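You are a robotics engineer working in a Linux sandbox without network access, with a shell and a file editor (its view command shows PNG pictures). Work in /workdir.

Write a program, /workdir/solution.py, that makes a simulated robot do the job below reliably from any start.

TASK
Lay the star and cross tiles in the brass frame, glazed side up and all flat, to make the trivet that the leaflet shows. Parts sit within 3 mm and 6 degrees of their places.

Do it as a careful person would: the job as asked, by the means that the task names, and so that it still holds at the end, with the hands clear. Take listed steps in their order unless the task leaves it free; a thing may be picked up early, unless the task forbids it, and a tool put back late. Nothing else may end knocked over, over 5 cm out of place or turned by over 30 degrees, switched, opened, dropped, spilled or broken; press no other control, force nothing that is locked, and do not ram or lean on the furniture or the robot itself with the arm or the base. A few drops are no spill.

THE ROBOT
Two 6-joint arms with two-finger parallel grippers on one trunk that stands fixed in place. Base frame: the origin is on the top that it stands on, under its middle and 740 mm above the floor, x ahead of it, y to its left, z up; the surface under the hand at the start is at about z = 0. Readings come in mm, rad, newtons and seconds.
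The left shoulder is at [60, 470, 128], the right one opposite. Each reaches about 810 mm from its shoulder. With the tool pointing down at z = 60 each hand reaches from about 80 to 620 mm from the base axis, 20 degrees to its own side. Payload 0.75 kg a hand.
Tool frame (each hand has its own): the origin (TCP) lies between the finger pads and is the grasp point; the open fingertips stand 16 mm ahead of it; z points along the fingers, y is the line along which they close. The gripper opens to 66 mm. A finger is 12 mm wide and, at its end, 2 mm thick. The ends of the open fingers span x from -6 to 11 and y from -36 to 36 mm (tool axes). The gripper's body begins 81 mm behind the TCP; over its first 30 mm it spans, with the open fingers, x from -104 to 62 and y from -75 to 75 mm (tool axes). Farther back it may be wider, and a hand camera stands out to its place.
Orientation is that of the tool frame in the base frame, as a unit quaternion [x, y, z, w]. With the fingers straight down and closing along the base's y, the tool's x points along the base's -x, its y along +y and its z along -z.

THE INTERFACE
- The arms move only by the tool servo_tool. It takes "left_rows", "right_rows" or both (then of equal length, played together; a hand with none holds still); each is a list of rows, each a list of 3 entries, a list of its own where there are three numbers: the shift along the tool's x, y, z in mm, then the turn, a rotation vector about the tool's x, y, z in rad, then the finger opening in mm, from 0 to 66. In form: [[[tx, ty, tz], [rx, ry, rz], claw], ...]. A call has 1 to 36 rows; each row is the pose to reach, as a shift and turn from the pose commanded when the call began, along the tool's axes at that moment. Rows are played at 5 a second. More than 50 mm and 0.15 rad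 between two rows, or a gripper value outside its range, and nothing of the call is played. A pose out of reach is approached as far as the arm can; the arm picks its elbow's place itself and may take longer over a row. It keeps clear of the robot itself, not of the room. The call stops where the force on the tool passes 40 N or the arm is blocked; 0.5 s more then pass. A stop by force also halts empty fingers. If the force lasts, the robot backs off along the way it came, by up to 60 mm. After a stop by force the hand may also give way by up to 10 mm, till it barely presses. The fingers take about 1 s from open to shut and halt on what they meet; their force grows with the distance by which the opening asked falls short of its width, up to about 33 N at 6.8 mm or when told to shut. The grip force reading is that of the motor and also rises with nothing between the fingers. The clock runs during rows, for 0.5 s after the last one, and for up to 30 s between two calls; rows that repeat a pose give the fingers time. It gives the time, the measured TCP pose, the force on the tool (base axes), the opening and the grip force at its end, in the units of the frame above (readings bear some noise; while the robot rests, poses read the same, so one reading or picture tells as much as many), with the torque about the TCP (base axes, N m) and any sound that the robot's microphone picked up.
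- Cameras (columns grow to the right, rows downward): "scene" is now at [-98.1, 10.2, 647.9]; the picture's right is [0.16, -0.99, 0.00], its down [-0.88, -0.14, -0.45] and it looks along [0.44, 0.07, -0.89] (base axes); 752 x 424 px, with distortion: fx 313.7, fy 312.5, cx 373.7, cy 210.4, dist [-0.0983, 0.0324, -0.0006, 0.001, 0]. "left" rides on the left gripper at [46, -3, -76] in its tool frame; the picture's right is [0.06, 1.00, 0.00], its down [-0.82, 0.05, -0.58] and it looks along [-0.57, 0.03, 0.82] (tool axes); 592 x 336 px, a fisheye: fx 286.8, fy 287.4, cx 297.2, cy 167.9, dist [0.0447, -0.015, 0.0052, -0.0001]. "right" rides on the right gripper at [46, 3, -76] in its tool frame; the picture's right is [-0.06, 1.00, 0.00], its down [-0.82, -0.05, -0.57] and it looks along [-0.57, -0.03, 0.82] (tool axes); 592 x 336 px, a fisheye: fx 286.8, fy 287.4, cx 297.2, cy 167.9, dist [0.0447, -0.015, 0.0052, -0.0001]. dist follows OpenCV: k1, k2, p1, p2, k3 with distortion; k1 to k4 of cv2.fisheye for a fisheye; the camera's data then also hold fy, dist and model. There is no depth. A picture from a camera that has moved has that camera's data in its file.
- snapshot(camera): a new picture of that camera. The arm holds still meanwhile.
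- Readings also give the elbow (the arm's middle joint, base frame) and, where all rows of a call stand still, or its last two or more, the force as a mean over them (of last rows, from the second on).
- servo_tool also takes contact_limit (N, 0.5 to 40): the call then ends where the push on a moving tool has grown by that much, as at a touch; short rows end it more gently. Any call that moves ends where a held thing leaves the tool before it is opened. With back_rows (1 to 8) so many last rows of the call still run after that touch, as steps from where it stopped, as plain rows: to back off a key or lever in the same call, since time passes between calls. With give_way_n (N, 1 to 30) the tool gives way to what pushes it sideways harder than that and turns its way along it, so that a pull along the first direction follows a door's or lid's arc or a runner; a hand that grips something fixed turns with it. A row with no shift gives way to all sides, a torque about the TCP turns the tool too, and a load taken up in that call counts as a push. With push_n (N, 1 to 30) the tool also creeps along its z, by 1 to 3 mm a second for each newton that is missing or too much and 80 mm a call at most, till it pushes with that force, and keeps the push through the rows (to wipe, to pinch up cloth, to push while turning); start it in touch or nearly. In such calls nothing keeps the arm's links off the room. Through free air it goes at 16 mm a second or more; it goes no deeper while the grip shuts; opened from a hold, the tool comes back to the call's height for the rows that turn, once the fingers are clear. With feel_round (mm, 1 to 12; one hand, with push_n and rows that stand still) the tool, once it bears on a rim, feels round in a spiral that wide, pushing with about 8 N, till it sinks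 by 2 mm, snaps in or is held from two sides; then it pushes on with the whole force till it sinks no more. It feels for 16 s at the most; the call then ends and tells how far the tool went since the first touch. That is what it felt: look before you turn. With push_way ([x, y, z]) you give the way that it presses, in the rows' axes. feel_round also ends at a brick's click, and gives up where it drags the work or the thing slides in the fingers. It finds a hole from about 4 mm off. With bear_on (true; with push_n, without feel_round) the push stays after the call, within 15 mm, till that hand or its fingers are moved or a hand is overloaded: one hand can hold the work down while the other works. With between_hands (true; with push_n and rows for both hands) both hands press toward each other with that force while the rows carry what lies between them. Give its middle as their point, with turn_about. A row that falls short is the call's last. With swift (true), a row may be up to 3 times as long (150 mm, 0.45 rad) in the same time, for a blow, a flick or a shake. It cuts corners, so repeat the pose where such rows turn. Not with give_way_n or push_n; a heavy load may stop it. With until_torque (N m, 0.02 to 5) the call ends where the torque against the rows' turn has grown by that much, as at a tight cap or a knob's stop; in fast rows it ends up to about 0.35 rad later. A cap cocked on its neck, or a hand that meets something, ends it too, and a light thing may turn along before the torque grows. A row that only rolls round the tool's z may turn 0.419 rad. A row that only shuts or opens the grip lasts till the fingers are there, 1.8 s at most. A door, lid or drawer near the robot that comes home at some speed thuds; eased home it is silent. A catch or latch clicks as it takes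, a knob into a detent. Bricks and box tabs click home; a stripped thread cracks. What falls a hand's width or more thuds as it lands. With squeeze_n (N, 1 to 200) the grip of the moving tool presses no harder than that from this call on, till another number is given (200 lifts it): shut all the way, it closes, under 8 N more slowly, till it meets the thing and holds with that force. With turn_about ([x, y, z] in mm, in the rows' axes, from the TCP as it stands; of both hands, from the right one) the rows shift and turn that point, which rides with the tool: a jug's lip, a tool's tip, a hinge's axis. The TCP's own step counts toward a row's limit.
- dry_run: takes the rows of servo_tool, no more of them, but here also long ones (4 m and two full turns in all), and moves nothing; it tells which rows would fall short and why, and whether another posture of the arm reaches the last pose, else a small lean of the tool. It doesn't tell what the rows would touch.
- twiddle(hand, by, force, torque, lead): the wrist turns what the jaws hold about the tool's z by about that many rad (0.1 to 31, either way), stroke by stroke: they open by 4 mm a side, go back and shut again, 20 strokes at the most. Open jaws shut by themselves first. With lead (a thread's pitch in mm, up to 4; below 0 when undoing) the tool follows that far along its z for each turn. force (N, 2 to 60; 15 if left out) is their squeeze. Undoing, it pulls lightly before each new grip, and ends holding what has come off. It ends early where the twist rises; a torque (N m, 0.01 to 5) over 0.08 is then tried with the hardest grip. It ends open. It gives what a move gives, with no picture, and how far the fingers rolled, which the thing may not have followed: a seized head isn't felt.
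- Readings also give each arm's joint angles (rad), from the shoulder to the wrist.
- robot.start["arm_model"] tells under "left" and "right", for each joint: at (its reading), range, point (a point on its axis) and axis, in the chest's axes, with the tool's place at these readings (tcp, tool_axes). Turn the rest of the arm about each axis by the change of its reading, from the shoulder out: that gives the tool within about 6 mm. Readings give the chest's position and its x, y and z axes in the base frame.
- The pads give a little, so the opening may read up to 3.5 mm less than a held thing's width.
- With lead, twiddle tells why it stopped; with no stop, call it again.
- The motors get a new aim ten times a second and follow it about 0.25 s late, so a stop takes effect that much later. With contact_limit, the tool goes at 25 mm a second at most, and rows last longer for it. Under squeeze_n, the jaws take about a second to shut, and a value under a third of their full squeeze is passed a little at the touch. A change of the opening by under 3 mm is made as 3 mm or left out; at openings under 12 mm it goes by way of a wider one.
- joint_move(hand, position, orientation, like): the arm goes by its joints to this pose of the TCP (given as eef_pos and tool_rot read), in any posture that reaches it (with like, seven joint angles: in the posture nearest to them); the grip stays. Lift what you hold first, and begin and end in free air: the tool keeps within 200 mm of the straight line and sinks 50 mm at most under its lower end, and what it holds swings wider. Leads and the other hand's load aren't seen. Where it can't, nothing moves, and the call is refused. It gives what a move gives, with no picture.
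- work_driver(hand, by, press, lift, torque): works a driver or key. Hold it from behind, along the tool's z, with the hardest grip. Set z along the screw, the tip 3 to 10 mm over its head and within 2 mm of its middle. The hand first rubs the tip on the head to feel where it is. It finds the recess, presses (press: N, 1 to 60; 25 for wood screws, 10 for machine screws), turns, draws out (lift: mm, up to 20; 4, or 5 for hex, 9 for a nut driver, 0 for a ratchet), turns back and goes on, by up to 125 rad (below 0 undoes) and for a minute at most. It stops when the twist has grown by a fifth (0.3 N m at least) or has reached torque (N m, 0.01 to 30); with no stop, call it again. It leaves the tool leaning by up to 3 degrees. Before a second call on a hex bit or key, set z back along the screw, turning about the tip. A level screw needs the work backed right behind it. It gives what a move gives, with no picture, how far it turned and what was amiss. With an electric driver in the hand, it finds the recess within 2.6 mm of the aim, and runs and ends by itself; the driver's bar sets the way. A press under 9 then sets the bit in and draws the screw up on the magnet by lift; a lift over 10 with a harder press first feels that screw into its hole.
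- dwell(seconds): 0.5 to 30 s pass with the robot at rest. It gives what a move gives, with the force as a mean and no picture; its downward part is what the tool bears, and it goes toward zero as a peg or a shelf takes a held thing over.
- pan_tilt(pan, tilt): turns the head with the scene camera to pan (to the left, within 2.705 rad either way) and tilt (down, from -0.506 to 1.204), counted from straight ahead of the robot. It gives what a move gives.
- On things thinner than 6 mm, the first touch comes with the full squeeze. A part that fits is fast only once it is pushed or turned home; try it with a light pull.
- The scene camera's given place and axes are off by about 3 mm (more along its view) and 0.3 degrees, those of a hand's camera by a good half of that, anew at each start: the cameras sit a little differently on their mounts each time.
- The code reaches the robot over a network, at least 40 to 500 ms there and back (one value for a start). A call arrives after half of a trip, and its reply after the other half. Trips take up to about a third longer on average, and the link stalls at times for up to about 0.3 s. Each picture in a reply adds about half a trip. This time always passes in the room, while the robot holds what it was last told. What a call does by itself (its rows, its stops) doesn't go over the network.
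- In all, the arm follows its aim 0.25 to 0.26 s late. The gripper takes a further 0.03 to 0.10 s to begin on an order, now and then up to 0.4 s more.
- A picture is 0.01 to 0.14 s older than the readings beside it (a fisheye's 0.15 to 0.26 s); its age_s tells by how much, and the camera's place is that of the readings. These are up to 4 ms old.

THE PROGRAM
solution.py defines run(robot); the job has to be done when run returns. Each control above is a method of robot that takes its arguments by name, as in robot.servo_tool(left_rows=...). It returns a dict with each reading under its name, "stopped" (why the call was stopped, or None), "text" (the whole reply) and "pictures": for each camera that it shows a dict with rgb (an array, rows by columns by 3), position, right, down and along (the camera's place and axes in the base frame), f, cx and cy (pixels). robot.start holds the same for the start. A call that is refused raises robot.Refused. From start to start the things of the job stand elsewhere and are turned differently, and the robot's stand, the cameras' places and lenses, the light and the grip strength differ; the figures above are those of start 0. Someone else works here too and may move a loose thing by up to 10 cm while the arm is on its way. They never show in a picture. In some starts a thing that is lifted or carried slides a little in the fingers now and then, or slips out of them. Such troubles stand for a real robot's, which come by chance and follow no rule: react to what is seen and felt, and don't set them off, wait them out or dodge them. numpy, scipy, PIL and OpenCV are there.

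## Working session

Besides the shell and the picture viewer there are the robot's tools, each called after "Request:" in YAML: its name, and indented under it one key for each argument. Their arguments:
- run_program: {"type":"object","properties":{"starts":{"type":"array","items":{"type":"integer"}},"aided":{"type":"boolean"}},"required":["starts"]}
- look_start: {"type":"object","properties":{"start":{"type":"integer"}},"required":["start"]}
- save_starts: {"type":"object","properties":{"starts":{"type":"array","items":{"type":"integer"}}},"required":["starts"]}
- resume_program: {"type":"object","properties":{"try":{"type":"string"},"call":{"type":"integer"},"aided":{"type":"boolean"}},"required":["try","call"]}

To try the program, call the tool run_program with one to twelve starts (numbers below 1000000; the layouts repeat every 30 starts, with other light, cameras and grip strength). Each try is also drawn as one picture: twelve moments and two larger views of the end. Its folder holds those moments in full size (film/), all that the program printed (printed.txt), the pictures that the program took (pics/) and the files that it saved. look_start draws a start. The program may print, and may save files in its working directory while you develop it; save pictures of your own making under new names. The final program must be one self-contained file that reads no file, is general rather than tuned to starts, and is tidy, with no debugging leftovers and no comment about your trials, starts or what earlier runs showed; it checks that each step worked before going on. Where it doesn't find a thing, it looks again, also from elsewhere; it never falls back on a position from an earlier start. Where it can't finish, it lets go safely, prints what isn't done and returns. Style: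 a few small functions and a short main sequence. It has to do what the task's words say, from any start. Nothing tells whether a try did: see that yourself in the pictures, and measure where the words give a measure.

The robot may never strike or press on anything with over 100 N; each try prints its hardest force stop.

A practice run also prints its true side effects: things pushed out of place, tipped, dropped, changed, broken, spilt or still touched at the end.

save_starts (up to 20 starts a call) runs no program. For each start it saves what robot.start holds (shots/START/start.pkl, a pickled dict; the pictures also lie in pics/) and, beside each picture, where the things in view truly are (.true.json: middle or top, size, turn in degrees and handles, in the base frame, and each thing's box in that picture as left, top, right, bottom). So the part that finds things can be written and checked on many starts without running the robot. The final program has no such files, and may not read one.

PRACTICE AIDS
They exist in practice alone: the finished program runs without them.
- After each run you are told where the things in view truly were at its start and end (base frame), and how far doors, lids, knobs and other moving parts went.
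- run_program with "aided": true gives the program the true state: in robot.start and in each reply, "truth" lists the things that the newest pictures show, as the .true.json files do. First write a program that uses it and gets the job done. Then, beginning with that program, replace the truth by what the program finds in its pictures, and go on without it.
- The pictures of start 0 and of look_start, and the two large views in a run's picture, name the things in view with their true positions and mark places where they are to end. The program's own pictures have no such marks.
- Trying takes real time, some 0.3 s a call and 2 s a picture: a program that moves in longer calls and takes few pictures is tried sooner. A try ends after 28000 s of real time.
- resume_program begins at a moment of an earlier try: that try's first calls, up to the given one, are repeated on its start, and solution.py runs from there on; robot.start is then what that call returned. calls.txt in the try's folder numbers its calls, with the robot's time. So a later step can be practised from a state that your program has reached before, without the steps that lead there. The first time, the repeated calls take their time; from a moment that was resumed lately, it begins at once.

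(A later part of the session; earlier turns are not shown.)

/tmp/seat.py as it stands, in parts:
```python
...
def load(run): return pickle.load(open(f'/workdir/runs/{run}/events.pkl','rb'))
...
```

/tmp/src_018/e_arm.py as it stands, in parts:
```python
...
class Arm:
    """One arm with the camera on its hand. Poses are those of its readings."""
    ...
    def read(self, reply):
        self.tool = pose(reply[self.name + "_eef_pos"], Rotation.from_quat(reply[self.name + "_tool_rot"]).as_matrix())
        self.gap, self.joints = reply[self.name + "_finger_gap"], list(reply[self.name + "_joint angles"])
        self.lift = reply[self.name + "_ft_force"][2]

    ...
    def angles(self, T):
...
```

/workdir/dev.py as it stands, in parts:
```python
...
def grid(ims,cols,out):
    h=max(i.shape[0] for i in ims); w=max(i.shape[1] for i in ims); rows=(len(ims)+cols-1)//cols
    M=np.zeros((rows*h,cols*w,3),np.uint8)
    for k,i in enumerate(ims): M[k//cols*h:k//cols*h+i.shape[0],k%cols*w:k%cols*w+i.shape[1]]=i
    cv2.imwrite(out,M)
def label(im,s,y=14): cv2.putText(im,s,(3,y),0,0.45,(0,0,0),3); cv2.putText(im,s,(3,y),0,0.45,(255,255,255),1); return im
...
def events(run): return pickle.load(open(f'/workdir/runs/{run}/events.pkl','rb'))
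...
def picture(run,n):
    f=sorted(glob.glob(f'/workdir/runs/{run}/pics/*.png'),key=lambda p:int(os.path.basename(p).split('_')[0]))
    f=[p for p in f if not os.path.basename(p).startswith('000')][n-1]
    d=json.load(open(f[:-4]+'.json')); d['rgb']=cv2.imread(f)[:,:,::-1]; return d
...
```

Request:
run_program:
  starts: [12,27,42,57]
  aided: true

```text
start 12: the program ran to its end; ended at 657 s after 174 calls; force stops 1, the hardest at 40 N; side effects: none; picture: runs/024_start12/film.png
truly, at the start (base frame, mm): brass trivet frame middle [537.0, -32.0, 10.0], turned -83.0 degrees; black corner tile middle [465.0, -413.0, 16.0], turned -159.0 degrees; teal edge tile middle [441.0, -326.0, 16.0], turned 120.0 degrees; blue star tile middle [612.0, -419.0, 16.0], turned -164.0 degrees; black corner tile middle [419.0, 147.0, 7.0], turned 145.0 degrees; teal edge tile middle [630.0, 246.0, 16.0], turned -122.0 degrees; white star tile middle [608.0, -303.0, 16.0], turned 96.0 degrees; black corner tile middle [523.0, -252.0, 16.0], turned 140.0 degrees; teal edge tile middle [437.0, -167.0, 12.0], turned -84.0 degrees; blue star tile middle [678.0, 120.0, 13.0], turned 14.0 degrees; black corner tile middle [586.0, 118.0, 16.0], turned -102.0 degrees; teal edge tile middle [435.0, 380.0, 11.0], turned 13.0 degrees; white star tile middle [616.0, 386.0, 14.0], turned 27.0 degrees; yellow cross tile middle [609.0, -206.0, 16.0], turned 99.0 degrees; trivet leaflet middle [270.0, -35.0, 133.0], turned 91.0 degrees; brown felt board middle [556.0, -302.0, 5.0], turned 89.0 degrees
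truly, at the end (base frame, mm): brass trivet frame middle [521.0, -39.0, 10.0], turned -81.0 degrees; teal edge tile middle [441.0, -326.0, 16.0], turned 120.0 degrees; blue star tile middle [612.0, -419.0, 16.0], turned -164.0 degrees; black corner tile middle [430.0, 147.0, 7.0], turned 118.0 degrees; teal edge tile middle [632.0, 246.0, 16.0], turned -121.0 degrees; white star tile middle [608.0, -303.0, 16.0], turned 96.0 degrees; black corner tile middle [523.0, -252.0, 16.0], turned 140.0 degrees; teal edge tile middle [437.0, -167.0, 12.0], turned -84.0 degrees; blue star tile middle [682.0, 121.0, 14.0], turned 14.0 degrees; black corner tile middle [589.0, 118.0, 16.0], turned -102.0 degrees; teal edge tile middle [436.0, 379.0, 11.0], turned 12.0 degrees; white star tile middle [617.0, 386.0, 14.0], turned 28.0 degrees; yellow cross tile middle [609.0, -206.0, 16.0], turned 99.0 degrees; trivet leaflet middle [226.0, -17.0, 133.0], turned 88.0 degrees; brown felt board middle [556.0, -302.0, 5.0], turned 89.0 degrees; red felt board middle [560.0, 234.0, 5.0], turned 91.0 degrees
Taking a new look: the right arm didn't get there: stopped in row 1 (right hand): the force on the tool passed its limit at 40 N (the readings are from after the stop); the commanded pose is now the measured one
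TIME UP

start 27: the program ran to its end; ended at 652 s after 226 calls; force stops 0; side effects: none; picture: runs/024_start27/film.png
truly, at the start (base frame, mm): brass trivet frame middle [645.0, -21.0, 10.0], turned -19.0 degrees; black corner tile middle [446.0, -232.0, 13.0], turned -8.0 degrees; teal edge tile middle [506.0, -306.0, 16.0], turned 159.0 degrees; blue star tile middle [644.0, -444.0, 16.0], turned -92.0 degrees; black corner tile middle [543.0, 179.0, 16.0], turned -98.0 degrees; teal edge tile middle [423.0, 264.0, 16.0], turned -75.0 degrees; white star tile middle [433.0, -411.0, 16.0], turned -131.0 degrees; black corner tile middle [429.0, -303.0, 0.0], turned 80.0 degrees; teal edge tile middle [495.0, -165.0, 16.0], turned 65.0 degrees; blue star tile middle [633.0, 138.0, 16.0], turned 155.0 degrees; black corner tile middle [416.0, 188.0, 16.0], turned -119.0 degrees; teal edge tile middle [619.0, 239.0, 16.0], turned 154.0 degrees; white star tile middle [607.0, 332.0, 16.0], turned 111.0 degrees; yellow cross tile middle [674.0, -342.0, 13.0], turned -73.0 degrees; trivet leaflet middle [268.0, 20.0, 133.0], turned 91.0 degrees; brown felt board middle [553.0, -306.0, 5.0], turned 82.0 degrees
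truly, at the end (base frame, mm): brass trivet frame middle [645.0, -21.0, 10.0], turned -19.0 degrees; black corner tile middle [446.0, -232.0, 13.0], turned -8.0 degrees; teal edge tile middle [506.0, -306.0, 16.0], turned 159.0 degrees; blue star tile middle [644.0, -444.0, 16.0], turned -92.0 degrees; black corner tile middle [523.0, 203.0, 16.0], turned -105.0 degrees; teal edge tile middle [392.0, 383.0, 7.0], turned -174.0 degrees; white star tile middle [433.0, -411.0, 16.0], turned -131.0 degrees; black corner tile middle [314.0, -413.0, 7.0], turned 46.0 degrees; teal edge tile middle [495.0, -165.0, 16.0], turned 65.0 degrees; blue star tile middle [606.0, 152.0, 16.0], turned 147.0 degrees; black corner tile middle [451.0, 430.0, 7.0], turned -173.0 degrees; white star tile middle [607.0, 347.0, 16.0], turned 103.0 degrees; yellow cross tile middle [674.0, -342.0, 13.0], turned -73.0 degrees; red felt board middle [542.0, 259.0, 5.0], turned 82.0 degrees; trivet leaflet middle [224.0, 14.0, 133.0], turned 93.0 degrees; brown felt board middle [553.0, -306.0, 5.0], turned 82.0 degrees
Taking a new look: the left arm didn't get there: it came to rest far off
Taking a new look: the left arm didn't get there: it came to rest far off
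Taking a new look: the left arm didn't get there: it came to rest far off
Taking a new look: the left arm didn't get there: it came to rest far off
Taking a new look: the left arm didn't get there: it came to rest far off
Taking a new look: the left arm didn't get there: it came to rest far off
Taking a new look: the left arm didn't get there: it came to rest far off
TIME UP

start 42: the program ran to its end; ended at 652 s after 171 calls; force stops 0; side effects: none; picture: runs/024_start42/film.png
truly, at the start (base frame, mm): brass trivet frame middle [537.0, -32.0, 10.0], turned -83.0 degrees; black corner tile middle [465.0, -413.0, 16.0], turned -159.0 degrees; teal edge tile middle [441.0, -326.0, 16.0], turned 120.0 degrees; blue star tile middle [612.0, -419.0, 16.0], turned -164.0 degrees; black corner tile middle [419.0, 147.0, 7.0], turned 145.0 degrees; teal edge tile middle [630.0, 246.0, 16.0], turned -122.0 degrees; white star tile middle [608.0, -303.0, 16.0], turned 96.0 degrees; black corner tile middle [523.0, -252.0, 16.0], turned 140.0 degrees; teal edge tile middle [437.0, -167.0, 12.0], turned -84.0 degrees; blue star tile middle [678.0, 120.0, 13.0], turned 14.0 degrees; black corner tile middle [586.0, 118.0, 16.0], turned -102.0 degrees; teal edge tile middle [435.0, 380.0, 11.0], turned 13.0 degrees; white star tile middle [616.0, 386.0, 14.0], turned 27.0 degrees; yellow cross tile middle [609.0, -206.0, 16.0], turned 99.0 degrees; trivet leaflet middle [270.0, -35.0, 133.0], turned 91.0 degrees; red felt board middle [555.0, 235.0, 5.0], turned 90.0 degrees
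truly, at the end (base frame, mm): brass trivet frame middle [502.0, -48.0, 10.0], turned -79.0 degrees; black corner tile middle [465.0, -413.0, 16.0], turned -159.0 degrees; teal edge tile middle [441.0, -326.0, 16.0], turned 120.0 degrees; blue star tile middle [612.0, -419.0, 16.0], turned -164.0 degrees; black corner tile middle [419.0, 147.0, 7.0], turned 145.0 degrees; teal edge tile middle [630.0, 246.0, 16.0], turned -122.0 degrees; white star tile middle [608.0, -303.0, 16.0], turned 96.0 degrees; black corner tile middle [523.0, -252.0, 16.0], turned 140.0 degrees; teal edge tile middle [437.0, -167.0, 12.0], turned -84.0 degrees; blue star tile middle [678.0, 120.0, 13.0], turned 14.0 degrees; black corner tile middle [586.0, 118.0, 16.0], turned -102.0 degrees; teal edge tile middle [435.0, 380.0, 11.0], turned 13.0 degrees; white star tile middle [616.0, 386.0, 14.0], turned 27.0 degrees; yellow cross tile middle [609.0, -206.0, 16.0], turned 99.0 degrees; trivet leaflet middle [228.0, -35.0, 133.0], turned 90.0 degrees; brown felt board middle [556.0, -302.0, 5.0], turned 89.0 degrees
TIME UP

start 57: the program ran to its end; ended at 651 s after 437 calls; force stops 0; side effects: none; picture: runs/024_start57/film.png
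truly, at the start (base frame, mm): brass trivet frame middle [645.0, -21.0, 10.0], turned -19.0 degrees; black corner tile middle [446.0, -232.0, 13.0], turned -8.0 degrees; teal edge tile middle [506.0, -306.0, 16.0], turned 159.0 degrees; black corner tile middle [543.0, 179.0, 16.0], turned -98.0 degrees; teal edge tile middle [423.0, 264.0, 16.0], turned -75.0 degrees; white star tile middle [433.0, -411.0, 16.0], turned -131.0 degrees; black corner tile middle [429.0, -303.0, 0.0], turned 80.0 degrees; teal edge tile middle [495.0, -165.0, 16.0], turned 65.0 degrees; blue star tile middle [633.0, 138.0, 16.0], turned 155.0 degrees; black corner tile middle [416.0, 188.0, 16.0], turned -119.0 degrees; teal edge tile middle [619.0, 239.0, 16.0], turned 154.0 degrees; white star tile middle [607.0, 332.0, 16.0], turned 111.0 degrees; yellow cross tile middle [674.0, -342.0, 13.0], turned -73.0 degrees; trivet leaflet middle [268.0, 20.0, 133.0], turned 91.0 degrees; red felt board middle [555.0, 235.0, 5.0], turned 90.0 degrees; brown felt board middle [553.0, -306.0, 5.0], turned 82.0 degrees
truly, at the end (base frame, mm): brass trivet frame middle [645.0, -21.0, 10.0], turned -19.0 degrees; black corner tile middle [446.0, -232.0, 13.0], turned -8.0 degrees; teal edge tile middle [506.0, -306.0, 16.0], turned 159.0 degrees; blue star tile middle [644.0, -444.0, 16.0], turned -92.0 degrees; black corner tile middle [543.0, 179.0, 16.0], turned -98.0 degrees; teal edge tile middle [423.0, 264.0, 16.0], turned -75.0 degrees; white star tile middle [433.0, -411.0, 16.0], turned -131.0 degrees; black corner tile middle [429.0, -303.0, 0.0], turned 80.0 degrees; teal edge tile middle [499.0, -168.0, 16.0], turned 70.0 degrees; blue star tile middle [701.0, 247.0, 7.0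], turned -171.0 degrees; black corner tile middle [416.0, 188.0, 16.0], turned -119.0 degrees; teal edge tile middle [620.0, 241.0, 16.0], turned 171.0 degrees; white star tile middle [607.0, 332.0, 16.0], turned 111.0 degrees; yellow cross tile middle [674.0, -342.0, 13.0], turned -73.0 degrees; brown felt board middle [553.0, -306.0, 5.0], turned 82.0 degrees
Taking a new look: the frame and the leaflet aren't to be seen
Taking a new look: the frame and the leaflet aren't to be seen
Taking a new look: the frame and the leaflet aren't to be seen
Taking a new look: the frame and the leaflet aren't to be seen
Taking a new look: the frame and the leaflet aren't to be seen
Taking a new look: the frame and the leaflet aren't to be seen
Taking a new look: the frame and the leaflet aren't to be seen
Taking a new look: the frame and the leaflet aren't to be seen
Taking a new look: the frame and the leaflet aren't to be seen
Taking a new look: the frame and the leaflet aren't to be seen
Taking a new look: the frame and the leaflet aren't to be seen
Taking a new look: the frame and the leaflet aren't to be seen
Taking a new look: the frame and the leaflet aren't to be seen
Taking a new look: the frame and the leaflet aren't to be seen
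Taking a new look: the frame and the leaflet aren't to be seen
Taking a new look: the frame and the leaflet aren't to be seen
Taking a new look: the frame and the leaflet aren't to be seen
Taking a new look: the frame and the leaflet aren't to be seen
Taking a new look: the frame and the leaflet aren't to be seen
Taking a new look: the frame and the leaflet aren't to be seen
Taking a new look: the frame and the leaflet aren't to be seen
Taking a new look: the frame and the leaflet aren't to be seen
Taking a new look: the frame and the leaflet aren't to be seen
Taking a new look: the frame and the leaflet aren't to be seen
Taking a new look: the frame and the leaflet aren't to be seen
Taking a new look: the frame and the leaflet aren't to be seen
Taking a new look: the frame and the leaflet aren't to be seen
Taking a new look: the frame and the leaflet aren't to be seen
Taking a new look: the frame and the leaflet aren't to be seen
Taking a new look: the frame and the leaflet aren't to be seen
Taking a new look: the frame and the leaflet aren't to be seen
Taking a new look: the frame and the leaflet aren't to be seen
Taking a new look: the frame and the leaflet aren't to be seen
Taking a new look: the frame and the leaflet aren't to be seen
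Taking a new look: the frame and the leaflet aren't to be seen
Taking a new look: the frame and the leaflet aren't to be seen
Taking a new look: the frame and the leaflet aren't to be seen
Taking a new look: the frame and the leaflet aren't to be seen
Taking a new look: the frame and the leaflet aren't to be seen
TIME UP
```

```bash
cd /workdir && for s in 12 42; do echo == $s; grep -E "EASEL|TRUE|DRAW|SETBACK|STOPPED|TAKE|LAY|SET DOWN|SURVEY" runs/024_start$s/trace.txt | cut -c1-210; done; sed -n '/DRAW/,$p' runs/024_start42/trace.txt | head -50 | cut -c1-170
```

```text
== 12
  22 c10 p1 SURVEY frame [530. -30.   9.] h7.0 t0.0 leaflet [361.1 -35.1   0. ] h-179.1 t0.0 loose 0 2.1s
  22 c10 p1   TRUE [('brass', [537, -32], -83), ('brown', [556, -302], 89), ('red f', [555, 235], 90)] lag [40. 40.]
  22 c10 p1 EASEL
  88 c28 p2 SURVEY frame [530. -30.   9.] h7.0 t0.0 leaflet [342.8 -35.3   0. ] h-178.2 t0.0 loose 0 2.6s
  88 c28 p2   TRUE [('brass', [537, -32], -83), ('brown', [556, -302], 89)] lag [18.9 24.3]
 138 c41 p2 STOPPED stopped in row 1 (right hand): the force on the tool passed its limit at 40 N (the readings are from after the stop); the commanded pose is now the measured one
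 138 c41 p2 SETBACK the right arm didn't get there: stopped in row 1 (right hand): the force on the tool passed its limit at 40 N (the readings are from after the stop); the commanded pose is now the measured o
 158 c50 p3 SURVEY frame [532. -30.   9.] h7.0 t0.0 leaflet [370.4 -37.6   0. ] h166.5 t0.0 loose 0 2.9s
 158 c50 p3   TRUE [('brass', [537, -32], -83), ('brown', [556, -302], 89)] lag [92.2  7.7]
 158 c50 p3 EASEL
 225 c68 p4 SURVEY frame [530. -30.   9.] h7.0 t0.0 leaflet [340.6 -27.7   0. ] h173.7 t0.0 loose 0 2.5s
 225 c68 p4   TRUE [('brass', [537, -32], -83), ('brown', [556, -302], 89)] lag [41.1 -1.5]
 293 c86 p5 SURVEY frame [530. -30.   9.] h7.0 t0.0 leaflet [317.9 -16.3   0. ] h178.6 t0.0 loose 0 2.8s
 293 c86 p5   TRUE [('brass', [537, -32], -83), ('brown', [556, -302], 89)] lag [ 3.8 -9.6]
 434 c122 p19 DRAW [-110.   15.    0.]
 518 c142 p24 SURVEY frame [524. -34.   9.] h9.0 t0.0 leaflet [317.9 -16.2   0. ] h178.6 t0.0 loose 13 2.8s
 518 c142 p24   TRUE [('brass', [530, -35], -82), ('brown', [556, -302], 89)] lag [ 3.8 -9.6]
 518 c142 p24 DRAW [-100.   15.    0.]
 619 c173 p35 SURVEY frame [516. -38.   9.] h9.0 t0.0 leaflet [317.9 -16.3   0. ] h178.6 t0.0 loose 13 2.9s
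 619 c173 p35   TRUE [('brass', [521, -39], -81), ('brown', [556, -302], 89)] lag [ 3.8 -9.6]
 619 c173 p35 DRAW [-90.  30.   0.]
== 42
  23 c10 p1 SURVEY frame [520. -30.   9.] h7.0 t0.0 leaflet [352.8 -34.3   0. ] h-179.3 t0.0 loose 0 2.1s
  23 c10 p1   TRUE [('brass', [537, -32], -83), ('brown', [556, -302], 89), ('red f', [555, 235], 90)] lag [40. 40.]
  23 c10 p1 EASEL
  90 c28 p2 SURVEY frame [520. -30.   9.] h7.0 t0.0 leaflet [323.3 -31.9   0. ] h-178.2 t0.0 loose 0 2.7s
  90 c28 p2   TRUE [('brass', [537, -32], -83), ('brown', [556, -302], 89)] lag [ 7.  14.1]
 159 c46 p3 SURVEY frame [520. -30.   9.] h7.0 t0.0 leaflet [312.1 -33.3   0. ] h-179.1 t0.0 loose 0 2.8s
 159 c46 p3   TRUE [('brass', [537, -32], -83), ('brown', [556, -302], 89)] lag [-1.3 -0. ]
 296 c80 p17 DRAW [-80.   0.   0.]
 387 c100 p22 SURVEY frame [512. -32.   9.] h9.0 t0.0 leaflet [312.1 -33.3   0. ] h-179.1 t0.0 loose 13 2.5s
 387 c100 p22   TRUE [('brass', [529, -35], -82), ('brown', [556, -302], 89)] lag [-1.3 -0. ]
 387 c100 p22 DRAW [-70.   0.   0.]
 489 c131 p33 SURVEY frame [502. -38.   9.] h9.0 t0.0 leaflet [312.  -33.4   0. ] h-179.1 t0.0 loose 13 2.4s
 489 c131 p33   TRUE [('brass', [519, -40], -81), ('brown', [556, -302], 89)] lag [-1.3 -0.1]
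 489 c131 p33 DRAW [-70.   0.   0.]
 571 c150 p38 SURVEY frame [494. -40.   9.] h11.0 t0.0 leaflet [312.  -32.7   0. ] h-179.1 t0.0 loose 13 2.8s
 571 c150 p38   TRUE [('brass', [512, -44], -80), ('brown', [556, -302], 89)] lag [-1.3 -0.1]
 571 c150 p38 DRAW [-80.  15.   0.]
 296 c80 p17 DRAW [-80.   0.   0.]
 334 c81 p17   glide l 258 to [296.6 470.  274. ] err [-3.  -0.5 -2.6] [ 0.1  0.7 -0. ] F [ 0.9  0.6 -2.1]
 341 c82 p17   glide r 496 to [457.8 -44.5  66.9] err [ 0.8  0.4 -0.2] [ 0.3  0.1 -0.3] F [-3.3 -3.7 -0.8]
 344 c83 p17   grip 0 gap 0.0 force 17.3
 344 c84 p18   reloc frame share 0.49 len 2113 moved [10.  -0.6  1. ] [-0.3 -1.1 -1.5] 0.7s
 344 c84 p18   reloc frame share 0.83 len 1954 moved [16.9 -0.1  1. ] [ 0.1 -1.  -1.3] 2.4s
 351 c85 p18   glide r 41 to [489.1 -34.9  40.2] err [-1.2  0.5 -0.2] [ 0.   0.1 -0.2] F [-5.3 -5.6 -1.1]
 351 c86 p19   reloc frame share 0.72 len 2394 moved [-0.7  0.9 -0.5] [-0.   0.1 -0. ] 0.3s
 355 c87 p19   glide r 14 to [487.8 -33.1  25.7] err [ 0.5 -0.6 -1.1] [ 0.1 -0.1  0.2] F [ 1.3 -0.8  1.7]
 355 c88 p20   reloc frame share 0.66 len 2573 moved [0.  0.  0.3] [ 0.1 -0.1  0.1] 0.3s
 355 c88 p20   miss [ 0.1 12.7] release None drift [-1.4  1.8  0. ]
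 359 c89 p20   glide r 13 to [488.2 -33.7  11.9] err [-0.5 -0.2 -1.1] [-0.1  0.1  0. ] F [0.8 0.7 1.6]
 359 c90 p21   reloc frame share 0.64 len 2764 moved [-0.6 -0.1 -0. ] [-0.  0.  0.] 0.2s
 359 c90 p21   miss [ 0.3 -1. ] release None drift [-2.   1.2  0. ]
 363 c91 p21   glide r 82 to [405.8 -35.4  10.9] err [ 1.   0.1 -0.9] [-0.1 -0.2 -0.1] F [ 4.5  5.2 -0.2]
 366 c92 p21   glide r 12 to [418.8 -35.1  10. ] err [-0.1 -0.1 -0.3] [0.  0.1 0. ] F [-4.4 -4.1 -0.8]
 368 c93 p21   glide l 0 to [293.6 469.5 271.4] err [-0.7  0.6  3.2] [ 0.  -0.5  0.1] F [-0.5 -0.1  0.1]
 369 c94 p21   grip 66.0 gap 66.1 force 0.0
 373 c95 p21   glide r 65 to [416.5 -37.4  75. ] err [ 0.3  0.2 -1. ] [0.1 0.1 0.1] F [ 0.   0.4 -2.5]
 375 c96 p21   glide r 3 to [418.6 -35.2  75. ] err [-0.8 -0.7  0.4] [-0.2  0.3  0. ] F [-3.8 -4.1 -1.9]
 378 c97 p21   grip 66.0 gap 66.1 force 0.0
 385 c98 p21   glide r 490 to [ 296.6 -470.   274. ] err [-2.7  1.4 -4.4] [0.  0.6 0.1] F [ 0.7 -0.1 -2. ]
 387 c100 p22 SURVEY frame [512. -32.   9.] h9.0 t0.0 leaflet [312.1 -33.3   0. ] h-179.1 t0.0 loose 13 2.5s
 387 c100 p22   TRUE [('brass', [529, -35], -82), ('brown', [556, -302], 89)] lag [-1.3 -0. ]
 387 c100 p22 DRAW [-70.   0.   0.]
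 424 c101 p22   glide r 495 to [454.3 -43.7  68.3] err [ 0.8  1.6 -0.2] [ 0.1 -0.1 -0.2] F [-5.1 -6.4 -1. ]
 427 c102 p22   grip 0 gap 0.0 force 17.8
 427 c103 p23   reloc frame share 0.79 len 1958 moved [17.6 -1.8  0.7] [ 0.1 -1.1 -2.5] 0.9s
 432 c104 p23   glide r 39 to [481.9 -39.3  39.8] err [-0.4  0.2 -0.2] [ 0.2  0.1 -0.2] F [-6.5 -6.7 -1.4]
 432 c105 p24   reloc frame share 0.73 len 2386 moved [-0.6  0.8 -0.5] [-0.   0.1  0. ] 0.3s
 436 c106 p24   glide r 14 to [480.8 -37.9  25.4] err [-0.4 -2.5 -8. ] [-0.6  0.4  0. ] F [2.2 1.9 1. ]
 436 c107 p25   reloc frame share 0.68 len 2683 moved [-0.3  0.1  0.2] [-0.1 -0.1 -0.1] 0.3s
 436 c107 p25   miss [2.1 5.8] release None drift [-1.6  1.7  0. ]
 439 c108 p25   glide r 6 to [480.4 -40.3  11.5] err [-0.2  0.6  2.9] [ 0.1 -0.1 -0. ] F [-0.4 -0.3  0.5]
 439 c109 p26   reloc frame share 0.66 len 2713 moved [-0.3 -0.2 -0.2] [ 0. -0. -0.] 0.2s
 439 c109 p26   miss [1.3 3.2] release None drift [-1.6  1.7  0. ]
 443 c110 p26   glide r 25 to [480.6 -38.5  39.3] err [0.1 0.5 5.2] [ 0.2 -0.2  0.5] F [-1.4 -0.8 -2.2]
 443 c111 p27   reloc frame share 0.73 len 2385 moved [ 0.9 -0.1  0.1] [ 0.1 -0.   0. ] 0.3s
 447 c112 p27   glide r 19 to [481.  -38.1  25.4] err [-1.6 -0.1 -7.8] [-0.2  0.4 -0.1] F [3.7 3.8 0.8]
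 447 c113 p28   reloc frame share 0.66 len 2678 moved [-0.7  0.4  0.5] [-0.1 -0.   0. ] 0.3s
 447 c113 p28   miss [1.3 5.7] release None drift [-1.9  1.6  0. ]
 450 c114 p28   glide r 6 to [479.4 -38.2  11.8] err [ 0.4 -0.   1.2] [-0.1 -0.1 -0.1] F [2.6 2.5 1.4]
 450 c115 p29   reloc frame share 0.66 len 2713 moved [ 0.1 -0.4 -0.5] [-0.2 -0.  -0.1] 0.2s
 450 c115 p29   miss [1.1 1.8] release None drift [-1.9  1.6  0. ]
 454 c116 p29   glide r 26 to [481.  -38.6  39.3] err [0.6 1.5 3.2] [ 0.3 -0.3  0. ] F [ 6.4  6.6 -0.4]
 454 c117 p30   reloc frame share 0.71 len 2373 moved [ 0.4  0.3 -0.1] [0.2 0.1 0.1] 0.3s
 458 c118 p30   glide r 17 to [480.8 -37.9  25.3] err [-0.1 -0.2 -2.9] [-0.1  0.1  0. ] F [2.  1.3 1.9]
 458 c119 p31   reloc frame share 0.65 len 2588 moved [-0.4  0.   0.2] [-0.1 -0.1  0.1] 0.3s
 458 c119 p31   miss [ 0.2 11. ] release None drift [-2.   1.2  0. ]
 461 c120 p31   glide r 11 to [480.7 -38.1  11.4] err [ 0.1 -0.2 -1.1] [-0.1  0.2  0. ] F [1.7 1.7 1.3]
```

```bash
cd /workdir && for s in 12 42 27 57; do echo == $s; sed -n '/EASEL/,/recog/p' runs/024_start$s/trace.txt | grep -E "EASEL|TRUE|SETBACK|glide . (3|4|5|6|7|8|9)[0-9] to \[ ?[23].* 45" | cut -c1-150 | head -18 | sed 's/err//; s/(.brass.*lag//' ; done; grep -E "EASEL|DRAW|SETBACK|TAKE|LAY|SET DOWN" runs/024_start27/trace.txt | cut -c1-150;  grep -E "EASEL|DRAW|SETBACK|TAKE|LAY|SET DOWN" runs/024_start57/trace.txt | cut -c1-150 | head -12
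```

```text
== 12
  22 c10 p1 EASEL
  36 c13 p1   glide l 30 to [358.6 134.9  45. ]  [-0.3  0.  -0.4] [-0.1 -0.3 -0.2] F [0.4 0.  1.7]
  39 c14 p1   glide l 40 to [318.6 134.3  45. ]  [5.8 1.6 3. ] [-0.4 -0.8  0.5] F [ 5.5 -1.8  1.9]
  42 c15 p1   glide l 35 to [358.6 134.9  45. ]  [ 0.1 -0.8  0.5] [ 0.  -0.3  0.1] F [-2.3  3.  -0.2]
  68 c21 p1   glide r 30 to [ 363.7 -205.    45. ]  [0.2 0.7 2.5] [ 0.4 -0.4  0.2] F [ 0.9 -0.2  1.7]
  71 c22 p1   glide r 40 to [ 323.7 -205.6   45. ]  [ 5.7 -1.1  3.9] [ 0.5 -0.7 -0.4] F [6.  2.5 1.6]
  74 c23 p1   glide r 35 to [ 363.7 -205.    45. ]  [0.2 1.3 0. ] [ 0.  -0.2 -0.1] F [-4.  -2.1 -0.4]
  88 c28 p2   TRUE [ [18.9 24.3]
 102 c31 p2   glide l 31 to [358.6 134.9  45. ]  [-0.8 -0.7 -0.6] [ 0.   0.1 -0.1] F [ 1.  -0.4  1.8]
 106 c32 p2   glide l 58 to [299.7 134.   45. ]  [5.5 1.3 3.8] [-0.4 -0.6  0.5] F [ 5.  -2.8  2.5]
 109 c33 p2   glide l 54 to [358.6 134.9  45. ]  [ 0.2 -0.   0.6] [ 0.  -0.3 -0.1] F [-3.3  3.1  0.4]
 134 c39 p2   glide r 30 to [ 363.7 -205.    45. ]  [ 1.  -0.6 -0.2] [-0.1 -0.1  0.2] F [0.3 0.3 1.3]
 138 c40 p2   glide r 65 to [ 299.4 -206.    45. ]  [ 5.2 -1.3  3.2] [ 0.3 -0.7 -0.7] F [6.7 2.7 2.8]
 138 c41 p2 SETBACK the right arm didn't get there: stopped in row 1 (right hand): the force on the tool passed its limit at 40 N (the readings are fr
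 158 c50 p3   TRUE [ [92.2  7.7]
 158 c50 p3 EASEL
 177 c54 p3   glide l 65 to [345.8 143.1  45. ]  [2.8 1.2 1.3] [-0.4 -0.1  0.7] F [ 4.  -2.6  0.7]
 206 c61 p3   glide r 30 to [ 330.6 -202.9   45. ]  [0.9 1.5 0.2] [ 0.1 -0.2 -0.1] F [1.  0.4 0.8]
== 42
  23 c10 p1 EASEL
  37 c13 p1   glide l 30 to [350.8 135.7  45. ]  [ 0.2 -0.7  1.8] [-0.2 -0.1 -0.2] F [-0.1 -0.9  1.6]
  41 c14 p1   glide l 40 to [310.8 135.2  45. ]  [4.5 1.5 2.4] [-0.4 -0.5  0.3] F [ 4.4 -2.9  1. ]
  44 c15 p1   glide l 36 to [350.8 135.7  45. ]  [ 1.1 -0.3 -0.2] [ 0.1 -0.1 -0.2] F [-3.   3.2 -0.2]
  70 c21 p1   glide r 31 to [ 354.7 -204.3   45. ]  [ 1.4  0.2 -0.6] [ 0.2 -0.4 -0.1] F [0.3 0.1 1.5]
  73 c22 p1   glide r 41 to [ 314.7 -204.7   45. ]  [ 5.  -0.6  2.6] [ 0.5 -0.7 -0.3] F [5.4 2.5 1.6]
  76 c23 p1   glide r 35 to [ 354.7 -204.3   45. ]  [0.2 0.3 0.2] [-0.1 -0.1  0.1] F [-3.7 -2.   0. ]
  90 c28 p2   TRUE [ [ 7.  14.1]
 106 c31 p2   glide l 31 to [350.8 135.7  45. ]  [-1.4 -0.4 -2.8] [0.1 0.2 0.1] F [-2.1  2.2 -0.1]
 109 c32 p2   glide l 46 to [303.8 135.2  45. ]  [3.2 1.5 2.4] [ 0.  -0.2  0.3] F [ 4.  -3.7  0.3]
 113 c33 p2   glide l 44 to [350.8 135.7  45. ]  [ 1.4 -0.5  0.8] [ 0.1 -0.1  0.1] F [-2.9  2.8 -0.1]
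 138 c39 p2   glide r 30 to [ 354.7 -204.3   45. ]  [0.8 1.1 3.4] [ 0.5 -0.5 -0. ] F [ 1.2 -0.6  1.9]
 142 c40 p2   glide r 55 to [ 300.6 -204.9   45. ]  [ 3.9 -0.3  2.5] [ 0.5 -0.9 -0.4] F [5.7 1.7 1.4]
 146 c41 p2   glide r 50 to [ 354.7 -204.3   45. ]  [0.4 0.7 0.4] [ 0.1 -0.2  0. ] F [-4.6 -2.5  0.5]
 159 c46 p3   TRUE [ [-1.3 -0. ]
== 27
  20 c10 p1 EASEL
  34 c13 p1   glide l 30 to [348.  195.5  45. ]  [-0.4 -0.5  0.2] [-0.1  0.1 -0.1] F [-0.1 -0.1  2.4]
  37 c14 p1   glide l 40 to [308.  193.9  45. ]  [4.4 1.5 2.4] [-0.5 -0.4  0.2] F [ 4.2 -1.8  1.2]
  40 c15 p1   glide l 36 to [348.  195.5  45. ]  [ 1.1 -0.4  0.5] [-0.1 -0.3  0. ] F [-4.4  2.4  0.1]
  64 c21 p1   glide r 30 to [ 361.6 -144.2   45. ]  [0.5 0.2 2.2] [ 0.2 -0.4  0.2] F [0.1 0.6 2.8]
  66 c22 p1   glide r 40 to [ 321.6 -145.8   45. ]  [ 5.  -1.2  2.6] [ 0.3 -0.6 -0.5] F [4.5 2.9 0.3]
  69 c23 p1   glide r 35 to [ 361.6 -144.2   45. ]  [0.9 0.4 0.6] [-0.1 -0.3 -0.1] F [-3.1 -2.3 -0.6]
  82 c28 p2   TRUE [ [13.9 20. ]
  97 c31 p2   glide l 30 to [348.  195.5  45. ]  [ 0.3 -0.3 -0.3] [-0.3 -0.3  0.1] F [ 0.6 -0.8  1.5]
 100 c32 p2   glide l 54 to [294.1 193.3  45. ]  [3.5 0.8 1.8] [-0.4 -0.5  0.3] F [ 4.4 -2.3  0.9]
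 104 c33 p2   glide l 51 to [348.  195.5  45. ]  [ 0.4 -0.5  0.6] [-0.3 -0.4  0.1] F [-2.6  2.2 -0.4]
 127 c39 p2   glide r 30 to [ 361.6 -144.2   45. ]  [-0.9 -2.2  1.5] [-0.2 -0.  -0. ] F [ 0.8 -0.4  1.2]
 130 c40 p2   glide r 59 to [ 301.6 -146.6   45. ]  [ 6.1 -1.3  2.4] [ 0.5 -0.6 -0.4] F [4.8 3.4 1.7]
 133 c41 p2   glide r 54 to [ 361.6 -144.2   45. ]  [1.1 0.  0.5] [ 0.  -0.2  0.1] F [-2.  -1.8  0. ]
 146 c46 p3   TRUE [ [-3.9  0.9]
== 57
  22 c10 p1 EASEL
  35 c13 p1   glide l 31 to [349.8 199.2  45. ]  [ 0.5 -1.1 -0.3] [-0.1 -0.2  0. ] F [-0.1 -0.5  2. ]
  38 c14 p1   glide l 40 to [309.9 197.6  45. ]  [3.9 1.4 2.1] [-0.5 -0.7  0.3] F [ 5.2 -2.   0.6]
  41 c15 p1   glide l 36 to [349.8 199.2  45. ]  [ 0.2 -0.   0.4] [ 0.2 -0.1  0.1] F [-3.8  2.6 -0.1]
  64 c21 p1   glide r 30 to [ 363.4 -140.5   45. ]  [-1.  -1.1  1. ] [-0.3  0.1 -0. ] F [-0.7 -0.3  1.7]
  67 c22 p1   glide r 39 to [ 323.4 -142.1   45. ]  [ 4.2 -1.7  2. ] [ 0.1 -0.6 -0.6] F [4.7 2.4 0.8]
  70 c23 p1   glide r 36 to [ 363.4 -140.5   45. ]  [0.3 0.  0.2] [-0.1 -0.3  0. ] F [-3.2 -3.6 -0.6]
  83 c28 p2   TRUE [ [14.7 22.6]
  98 c31 p2   glide l 30 to [349.8 199.2  45. ]  [0.7 0.2 0.1] [-0.3 -0.5  0.2] F [ 0.2 -0.5  1.8]
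 101 c32 p2   glide l 55 to [295.2 197.   45. ]  [13.2  6.1  9.2] [-1.2 -1.9  1.7] F [1.  0.7 1.1]
 104 c33 p2   glide l 43 to [349.8 199.2  45. ]  [ 0.4 -1.1  0.7] [ 0.1 -0.3 -0.1] F [-3.2  1.1 -0.8]
 127 c39 p2   glide r 31 to [ 363.4 -140.5   45. ]  [ 0.3  0.9 -0.1] [ 0.2 -0.2 -0.1] F [0.8 0.  1.8]
 130 c40 p2   glide r 63 to [ 300.9 -143.    45. ]  [1.  0.3 0.3] [ 0.2 -0.3  0.1] F [ 3.7  3.6 -1.5]
 134 c41 p2   glide r 62 to [ 363.4 -140.5   45. ]  [0.6 0.  0.7] [ 0.1 -0.2  0. ] F [-4.2 -3.2 -0.2]
 147 c46 p3 SETBACK the frame isn't to be seen
 149 c48 p4 SETBACK the frame isn't to be seen
 152 c50 p5 SETBACK the frame isn't to be seen
 152 c50 p5 SETBACK the frame and the leaflet aren't to be seen
  20 c10 p1 EASEL
 316 c90 p21 TAKE left edge [423.4 271.8  11.6] tilt 92 lean 90 w 14.0 open 28.0 cost -1.6
 350 c106 p28 SET DOWN [388.  412.   13.3] lean 3 tile tilt 89
 397 c128 p33 TAKE right corner [ 432.6 -302.6   -2.1] tilt 92 lean 90 w 14.0 open 28.0 cost -1.5
 426 c140 p38 SET DOWN [ 316. -404.   13.] lean 0 tile tilt 90
 471 c162 p43 TAKE left corner [423.8 189.4  20.9] tilt 89 lean 90 w 14.0 open 28.0 cost -2.0
 507 c180 p51 SET DOWN [460.  460.   14.5] lean 6 tile tilt 91
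 546 c199 p55 DRAW [-200.    0.    0.]
 601 c207 p58 SETBACK the left arm didn't get there: it came to rest far off
 608 c210 p58 SETBACK the left arm didn't get there: it came to rest far off
 617 c213 p58 SETBACK the left arm didn't get there: it came to rest far off
 625 c216 p58 SETBACK the left arm didn't get there: it came to rest far off
 633 c219 p58 SETBACK the left arm didn't get there: it came to rest far off
 641 c222 p58 SETBACK the left arm didn't get there: it came to rest far off
 648 c225 p58 SETBACK the left arm didn't get there: it came to rest far off
  22 c10 p1 EASEL
 147 c46 p3 SETBACK the frame isn't to be seen
 149 c48 p4 SETBACK the frame isn't to be seen
 152 c50 p5 SETBACK the frame isn't to be seen
 152 c50 p5 SETBACK the frame and the leaflet aren't to be seen
 160 c56 p6 SETBACK the frame isn't to be seen
 162 c58 p7 SETBACK the frame isn't to be seen
 164 c60 p8 SETBACK the frame isn't to be seen
 164 c60 p8 SETBACK the frame and the leaflet aren't to be seen
 172 c66 p9 SETBACK the frame isn't to be seen
 175 c68 p10 SETBACK the frame isn't to be seen
 177 c70 p11 SETBACK the frame isn't to be seen
```

```bash
cd /workdir && export OMP_NUM_THREADS=1 OPENBLAS_NUM_THREADS=1 && sed -n '/DRAW/,$p' runs/024_start27/trace.txt | head -24 | cut -c1-170; sed -n '/c40 p2/,/c50 p3/p' runs/024_start12/trace.txt | cut -c1-150; python3 - <<'E'
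exec(open('/workdir/dev.py').read())
ims=[label(np.ascontiguousarray(picture(f'024_start{s}',n)['rgb'][:,:,::-1]),f'{s} p{n}') for s,n in ((12,2),(12,3),(57,2),(57,3))]
ims+=[cv2.resize(cv2.imread(sorted(glob.glob('runs/024_start27/film/*'))[k]),(752,424)) for k in (-1,)]
ims+=[np.ascontiguousarray(picture('024_start27',58)['rgb'][:,:,::-1])]
grid(ims,2,'v/rev.png')
E
```

```text
 546 c199 p55 DRAW [-200.    0.    0.]
 582 c200 p55   glide l 429 to [558.7  24.4  54. ] err [-0.3  1.6  0. ] [ 0.2 -0.2  0.3] F [-3.6  3.7  0.2]
 585 c201 p55   grip 0 gap 0.0 force 24.1
 585 c202 p56   reloc frame share 0.47 len 2187 moved [ 5.3 -8.5 -5.1] [ 5.8 -0.3 -2.7] 1.3s
 585 c202 p56   reloc frame share 0.47 len 2187 moved [ 5.3 -8.5 -5.1] [ 5.8 -0.3 -2.7] 4.4s
 594 c203 p56   glide l 52 to [594.6  -9.1  36.3] err [-0.1  0.6 -1. ] [-0.  -0.   0.1] F [-5.3  4.6  0.2]
 594 c204 p57   reloc frame share 0.70 len 2864 moved [5.6 0.2 2.3] [-1.6 -2.5 -0.2] 0.5s
 598 c205 p57   glide l 14 to [600.1  -8.7  22.2] err [-3.5  1.1 -7.4] [ 0.7  0.7 -0.4] F [ 0.4 -1.5  0.7]
 598 c206 p58   reloc frame share 0.60 len 3192 moved [-1.3 -1.2 -0.1] [-0.  -0.3 -0.2] 0.4s
 598 c206 p58   miss [3.1 6.9] release None drift [-5.  -4.4  0. ]
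 601 c207 p58 SETBACK the left arm didn't get there: it came to rest far off
 604 c208 p58   glide l 65 to [586.4   4.   75. ] err [-12.1   7.  -28.8] [ 3.1  3.3 -0.2] F [ 6.9 -6.5 -0.5]
 608 c210 p58 SETBACK the left arm didn't get there: it came to rest far off
 612 c211 p58   glide l 76 to [557.8  26.4  75. ] err [-32.1  31.  -76.5] [ 9.  10.2  0. ] F [-3.2  2.6 -0.8]
 617 c213 p58 SETBACK the left arm didn't get there: it came to rest far off
 620 c214 p58   glide l 71 to [525.4  55.3  75. ] err [-35.1  26.4 -55. ] [7.3 8.6 0. ] F [ 1.9 -2.  -2.1]
 625 c216 p58 SETBACK the left arm didn't get there: it came to rest far off
 628 c217 p58   glide l 77 to [487.   86.9  75. ] err [-32.3  33.4 -50. ] [7.4 8.1 0.2] F [ 4.9 -5.3 -0.9]
 633 c219 p58 SETBACK the left arm didn't get there: it came to rest far off
 636 c220 p58   glide l 67 to [451.2 118.9  75. ] err [-37.9  30.3 -54.5] [ 8.7 10.1  0.1] F [ 4.2 -3.6 -1.9]
 641 c222 p58 SETBACK the left arm didn't get there: it came to rest far off
 644 c223 p58   glide l 48 to [421.2 145.9  75. ] err [ -6.4   7.3 -58.7] [ 0.5  0.5 -0.1] F [ 3.6 -3.1 -0.6]
 648 c225 p58 SETBACK the left arm didn't get there: it came to rest far off
 652 c226 p58   glide l 67 to [418.9 148.6  75. ] err [ -7.9   3.8 -62.8] [-0.7 -0.6 -0.3] F [-0.1  0.4 -1.7]
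 138 c40 p2   glide r 65 to [ 299.4 -206.    45. ] err [ 5.2 -1.3  3.2] [ 0.3 -0.7 -0.7] F [6.7 2.7 2.8]
 138 c41 p2 STOPPED stopped in row 1 (right hand): the force on the tool passed its limit at 40 N (the readings are from after the stop); the commande
 138 c41 p2 SETBACK the right arm didn't get there: stopped in row 1 (right hand): the force on the tool passed its limit at 40 N (the readings are fr
 140 c42 p2   glide l 0 to [294.2 470.3 270.9] err [-0.4  0.7  2.5] [-0.  -0.5 -0. ] F [0.  0.1 0.1]
 142 c43 p2   grip 66.0 gap 66.0 force 0.0
 145 c44 p2   glide r 22 to [ 313.9 -209.3   75. ] err [-0.3  2.5  1.8] [ 0.1 -0.5  0.1] F [-0.7 -0.1 -1.9]
 148 c46 p2   glide r 5 to [ 309.7 -209.1   75. ] err [ 0.7 -0.1 -3.6] [-0.3  0.2  0.1] F [2.7 1.2 0.4]
 151 c47 p2   grip 66.0 gap 65.6 force 0.0
 157 c48 p2   glide r 332 to [ 296.6 -470.   274. ] err [-1.6 -0.6  2.1] [0.1 0.  0. ] F [-0.2  0.5 -1.7]
 158 c50 p3 SURVEY frame [532. -30.   9.] h7.0 t0.0 leaflet [370.4 -37.6   0. ] h166.5 t0.0 loose 0 2.9s
```

View /workdir/v/rev.png

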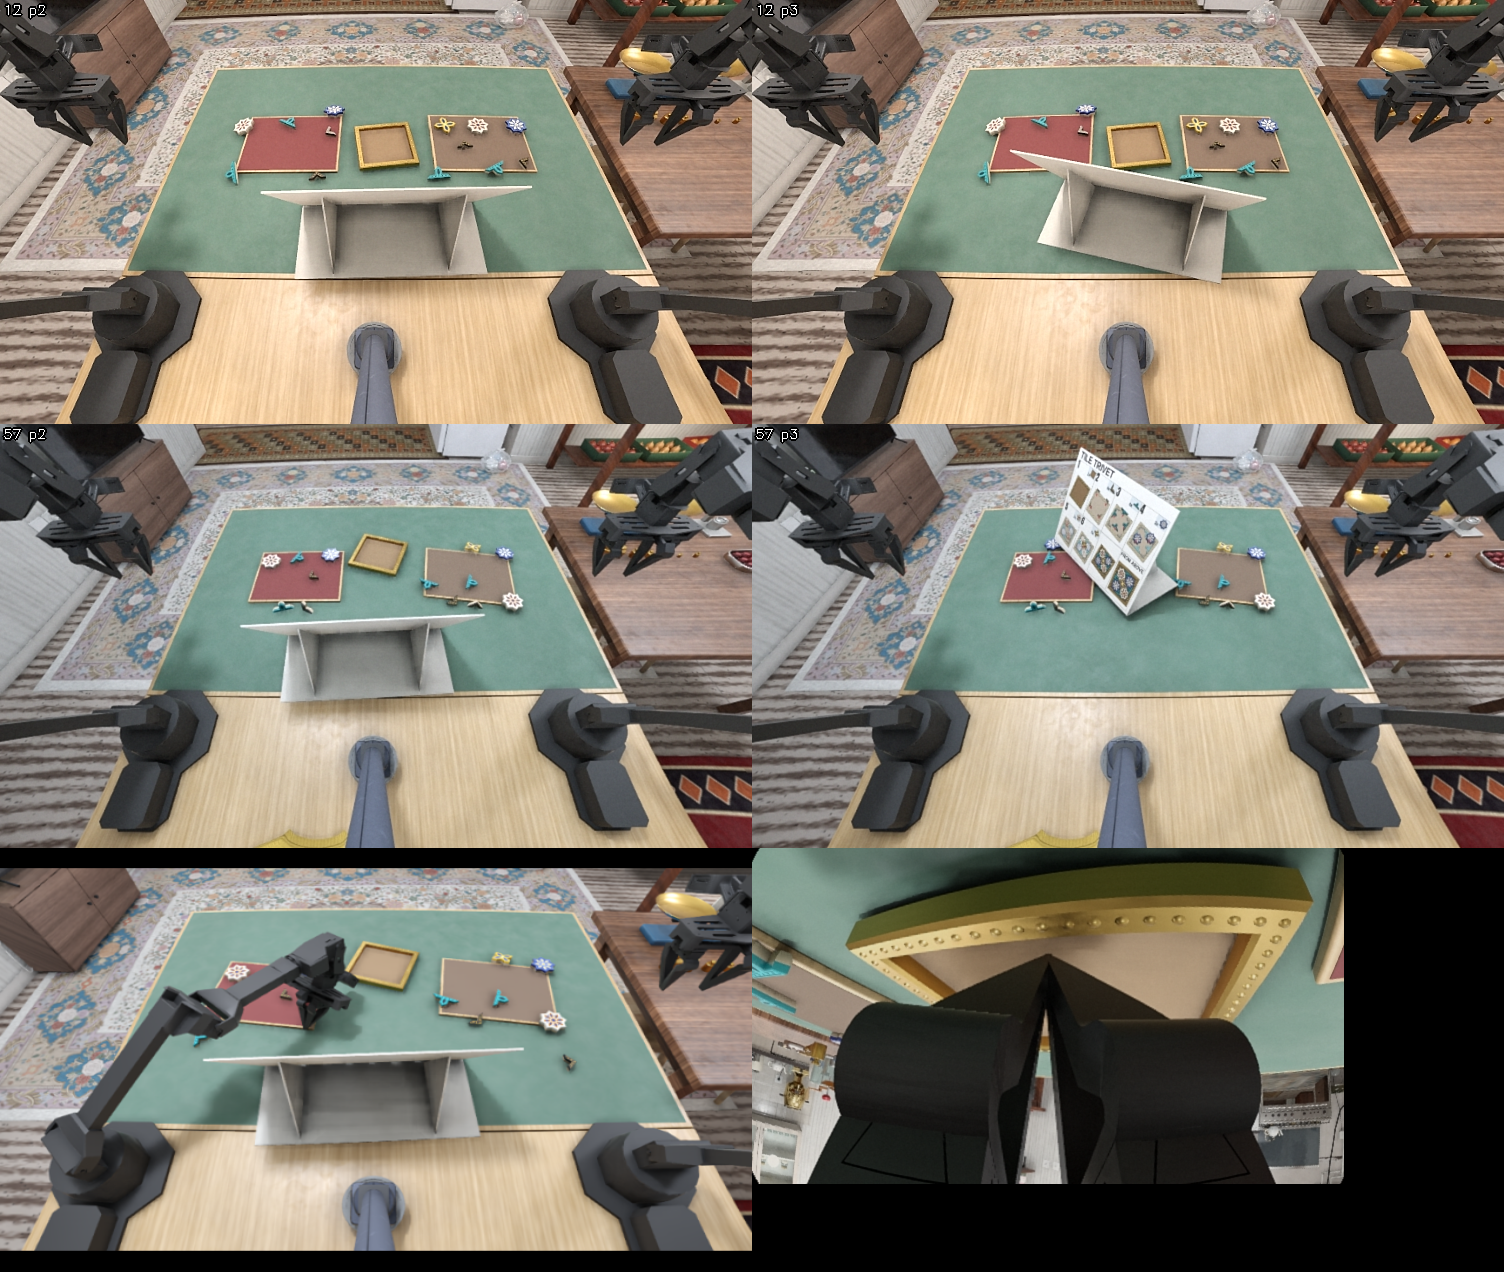

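```bash
cd /workdir && export OMP_NUM_THREADS=1 OPENBLAS_NUM_THREADS=1 && sed -n '203,216p' runs/024_start27/calls.txt | cut -c1-260; python3 - <<'E'
exec(open('/workdir/dev.py').read())
class R: pass
r=R(); r.start=pickle.load(open(f'shots/27/start.pkl','rb')); a=Arm(r,'left')
E=[e for e in events('024_start27') if e['kind']=='glide'][-11:]
np.set_printoptions(precision=3)
for e in E: print(e['n'],a.angles(e['T']),'aim-T',a.angles(e['aim'])-a.angles(e['T']),'got-T',a.angles(e['tool'])-a.angles(e['T']))
E
```

```text
203 594.1 s servo_tool
204 594.4 s snapshot
205 597.5 s servo_tool
206 597.7 s snapshot
207 601.0 s servo_tool
208 604.3 s servo_tool
209 605.3 s joint_move
210 608.5 s servo_tool
211 612.0 s servo_tool
212 612.9 s joint_move
213 616.7 s servo_tool
214 620.2 s servo_tool
215 621.3 s joint_move
216 624.8 s servo_tool
54 [-0.066  0.173  1.8    0.     1.169 -0.   ] aim-T [ 0.001 -0.027 -0.001  0.003 -0.004  0.002] got-T [-0.003 -0.     0.     0.    -0.002 -0.001]
55 [-0.729  0.776  1.029 -0.     0.709 -0.   ] aim-T [-0.002 -0.006 -0.017  0.003 -0.004  0.002] got-T [-0.001 -0.005  0.01   0.012 -0.005 -0.01 ]
56 [-0.731  1.091  0.48   0.001  0.942 -0.002] aim-T [-0.002 -0.007 -0.017 -0.003  0.004  0.002] got-T [ 0.    -0.006  0.015  0.002 -0.01  -0.003]
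57 [-0.724  1.14   0.43  -0.004  0.943  0.006] aim-T [ 0.002 -0.001 -0.01  -0.005  0.014  0.005] got-T [-0.001 -0.004  0.025 -0.003 -0.005  0.006]
58 [-0.726  1.082  0.346  0.004  1.147 -0.004] aim-T [-0.002 -0.041  0.074  0.003  0.004 -0.002] got-T [-0.005 -0.018  0.104  0.002 -0.008 -0.   ]
58 [-0.727  1.126  0.197 -0.001  1.45  -0.002] aim-T [ 0.002 -0.041  0.223 -0.003  0.004  0.002] got-T [ 0.003  0.016  0.183 -0.     0.039  0.003]
58 [-0.726  1.109  0.197 -0.005  1.679 -0.004] aim-T [-0.002 -0.042  0.223 -0.003  0.004 -0.002] got-T [-0.004 -0.034  0.24  -0.005 -0.009 -0.006]
58 [-0.729  1.11   0.197 -0.005  1.931 -0.004] aim-T [ 0.002 -0.042  0.223  0.003  0.004  0.002] got-T [ 0.005 -0.036  0.258  0.003 -0.03   0.002]
58 [-0.729  1.131  0.197 -0.006  2.158 -0.007] aim-T [-0.002 -0.007  0.223 -0.003  0.002 -0.002] got-T [-0.003  0.012  0.226 -0.006 -0.005 -0.005]
58 [-0.73   1.168  0.197 -0.003  2.351 -0.007] aim-T [ 0.001 -0.007  0.223  0.003 -0.191  0.002] got-T [ 0.001 -0.023  0.239  0.004 -0.204  0.004]
58 [-0.728  1.177  0.197 -0.007  2.384 -0.013] aim-T [-0.002 -0.043  0.223 -0.003 -0.224 -0.002] got-T [-0.004 -0.029  0.251 -0.001 -0.238  0.002]
```

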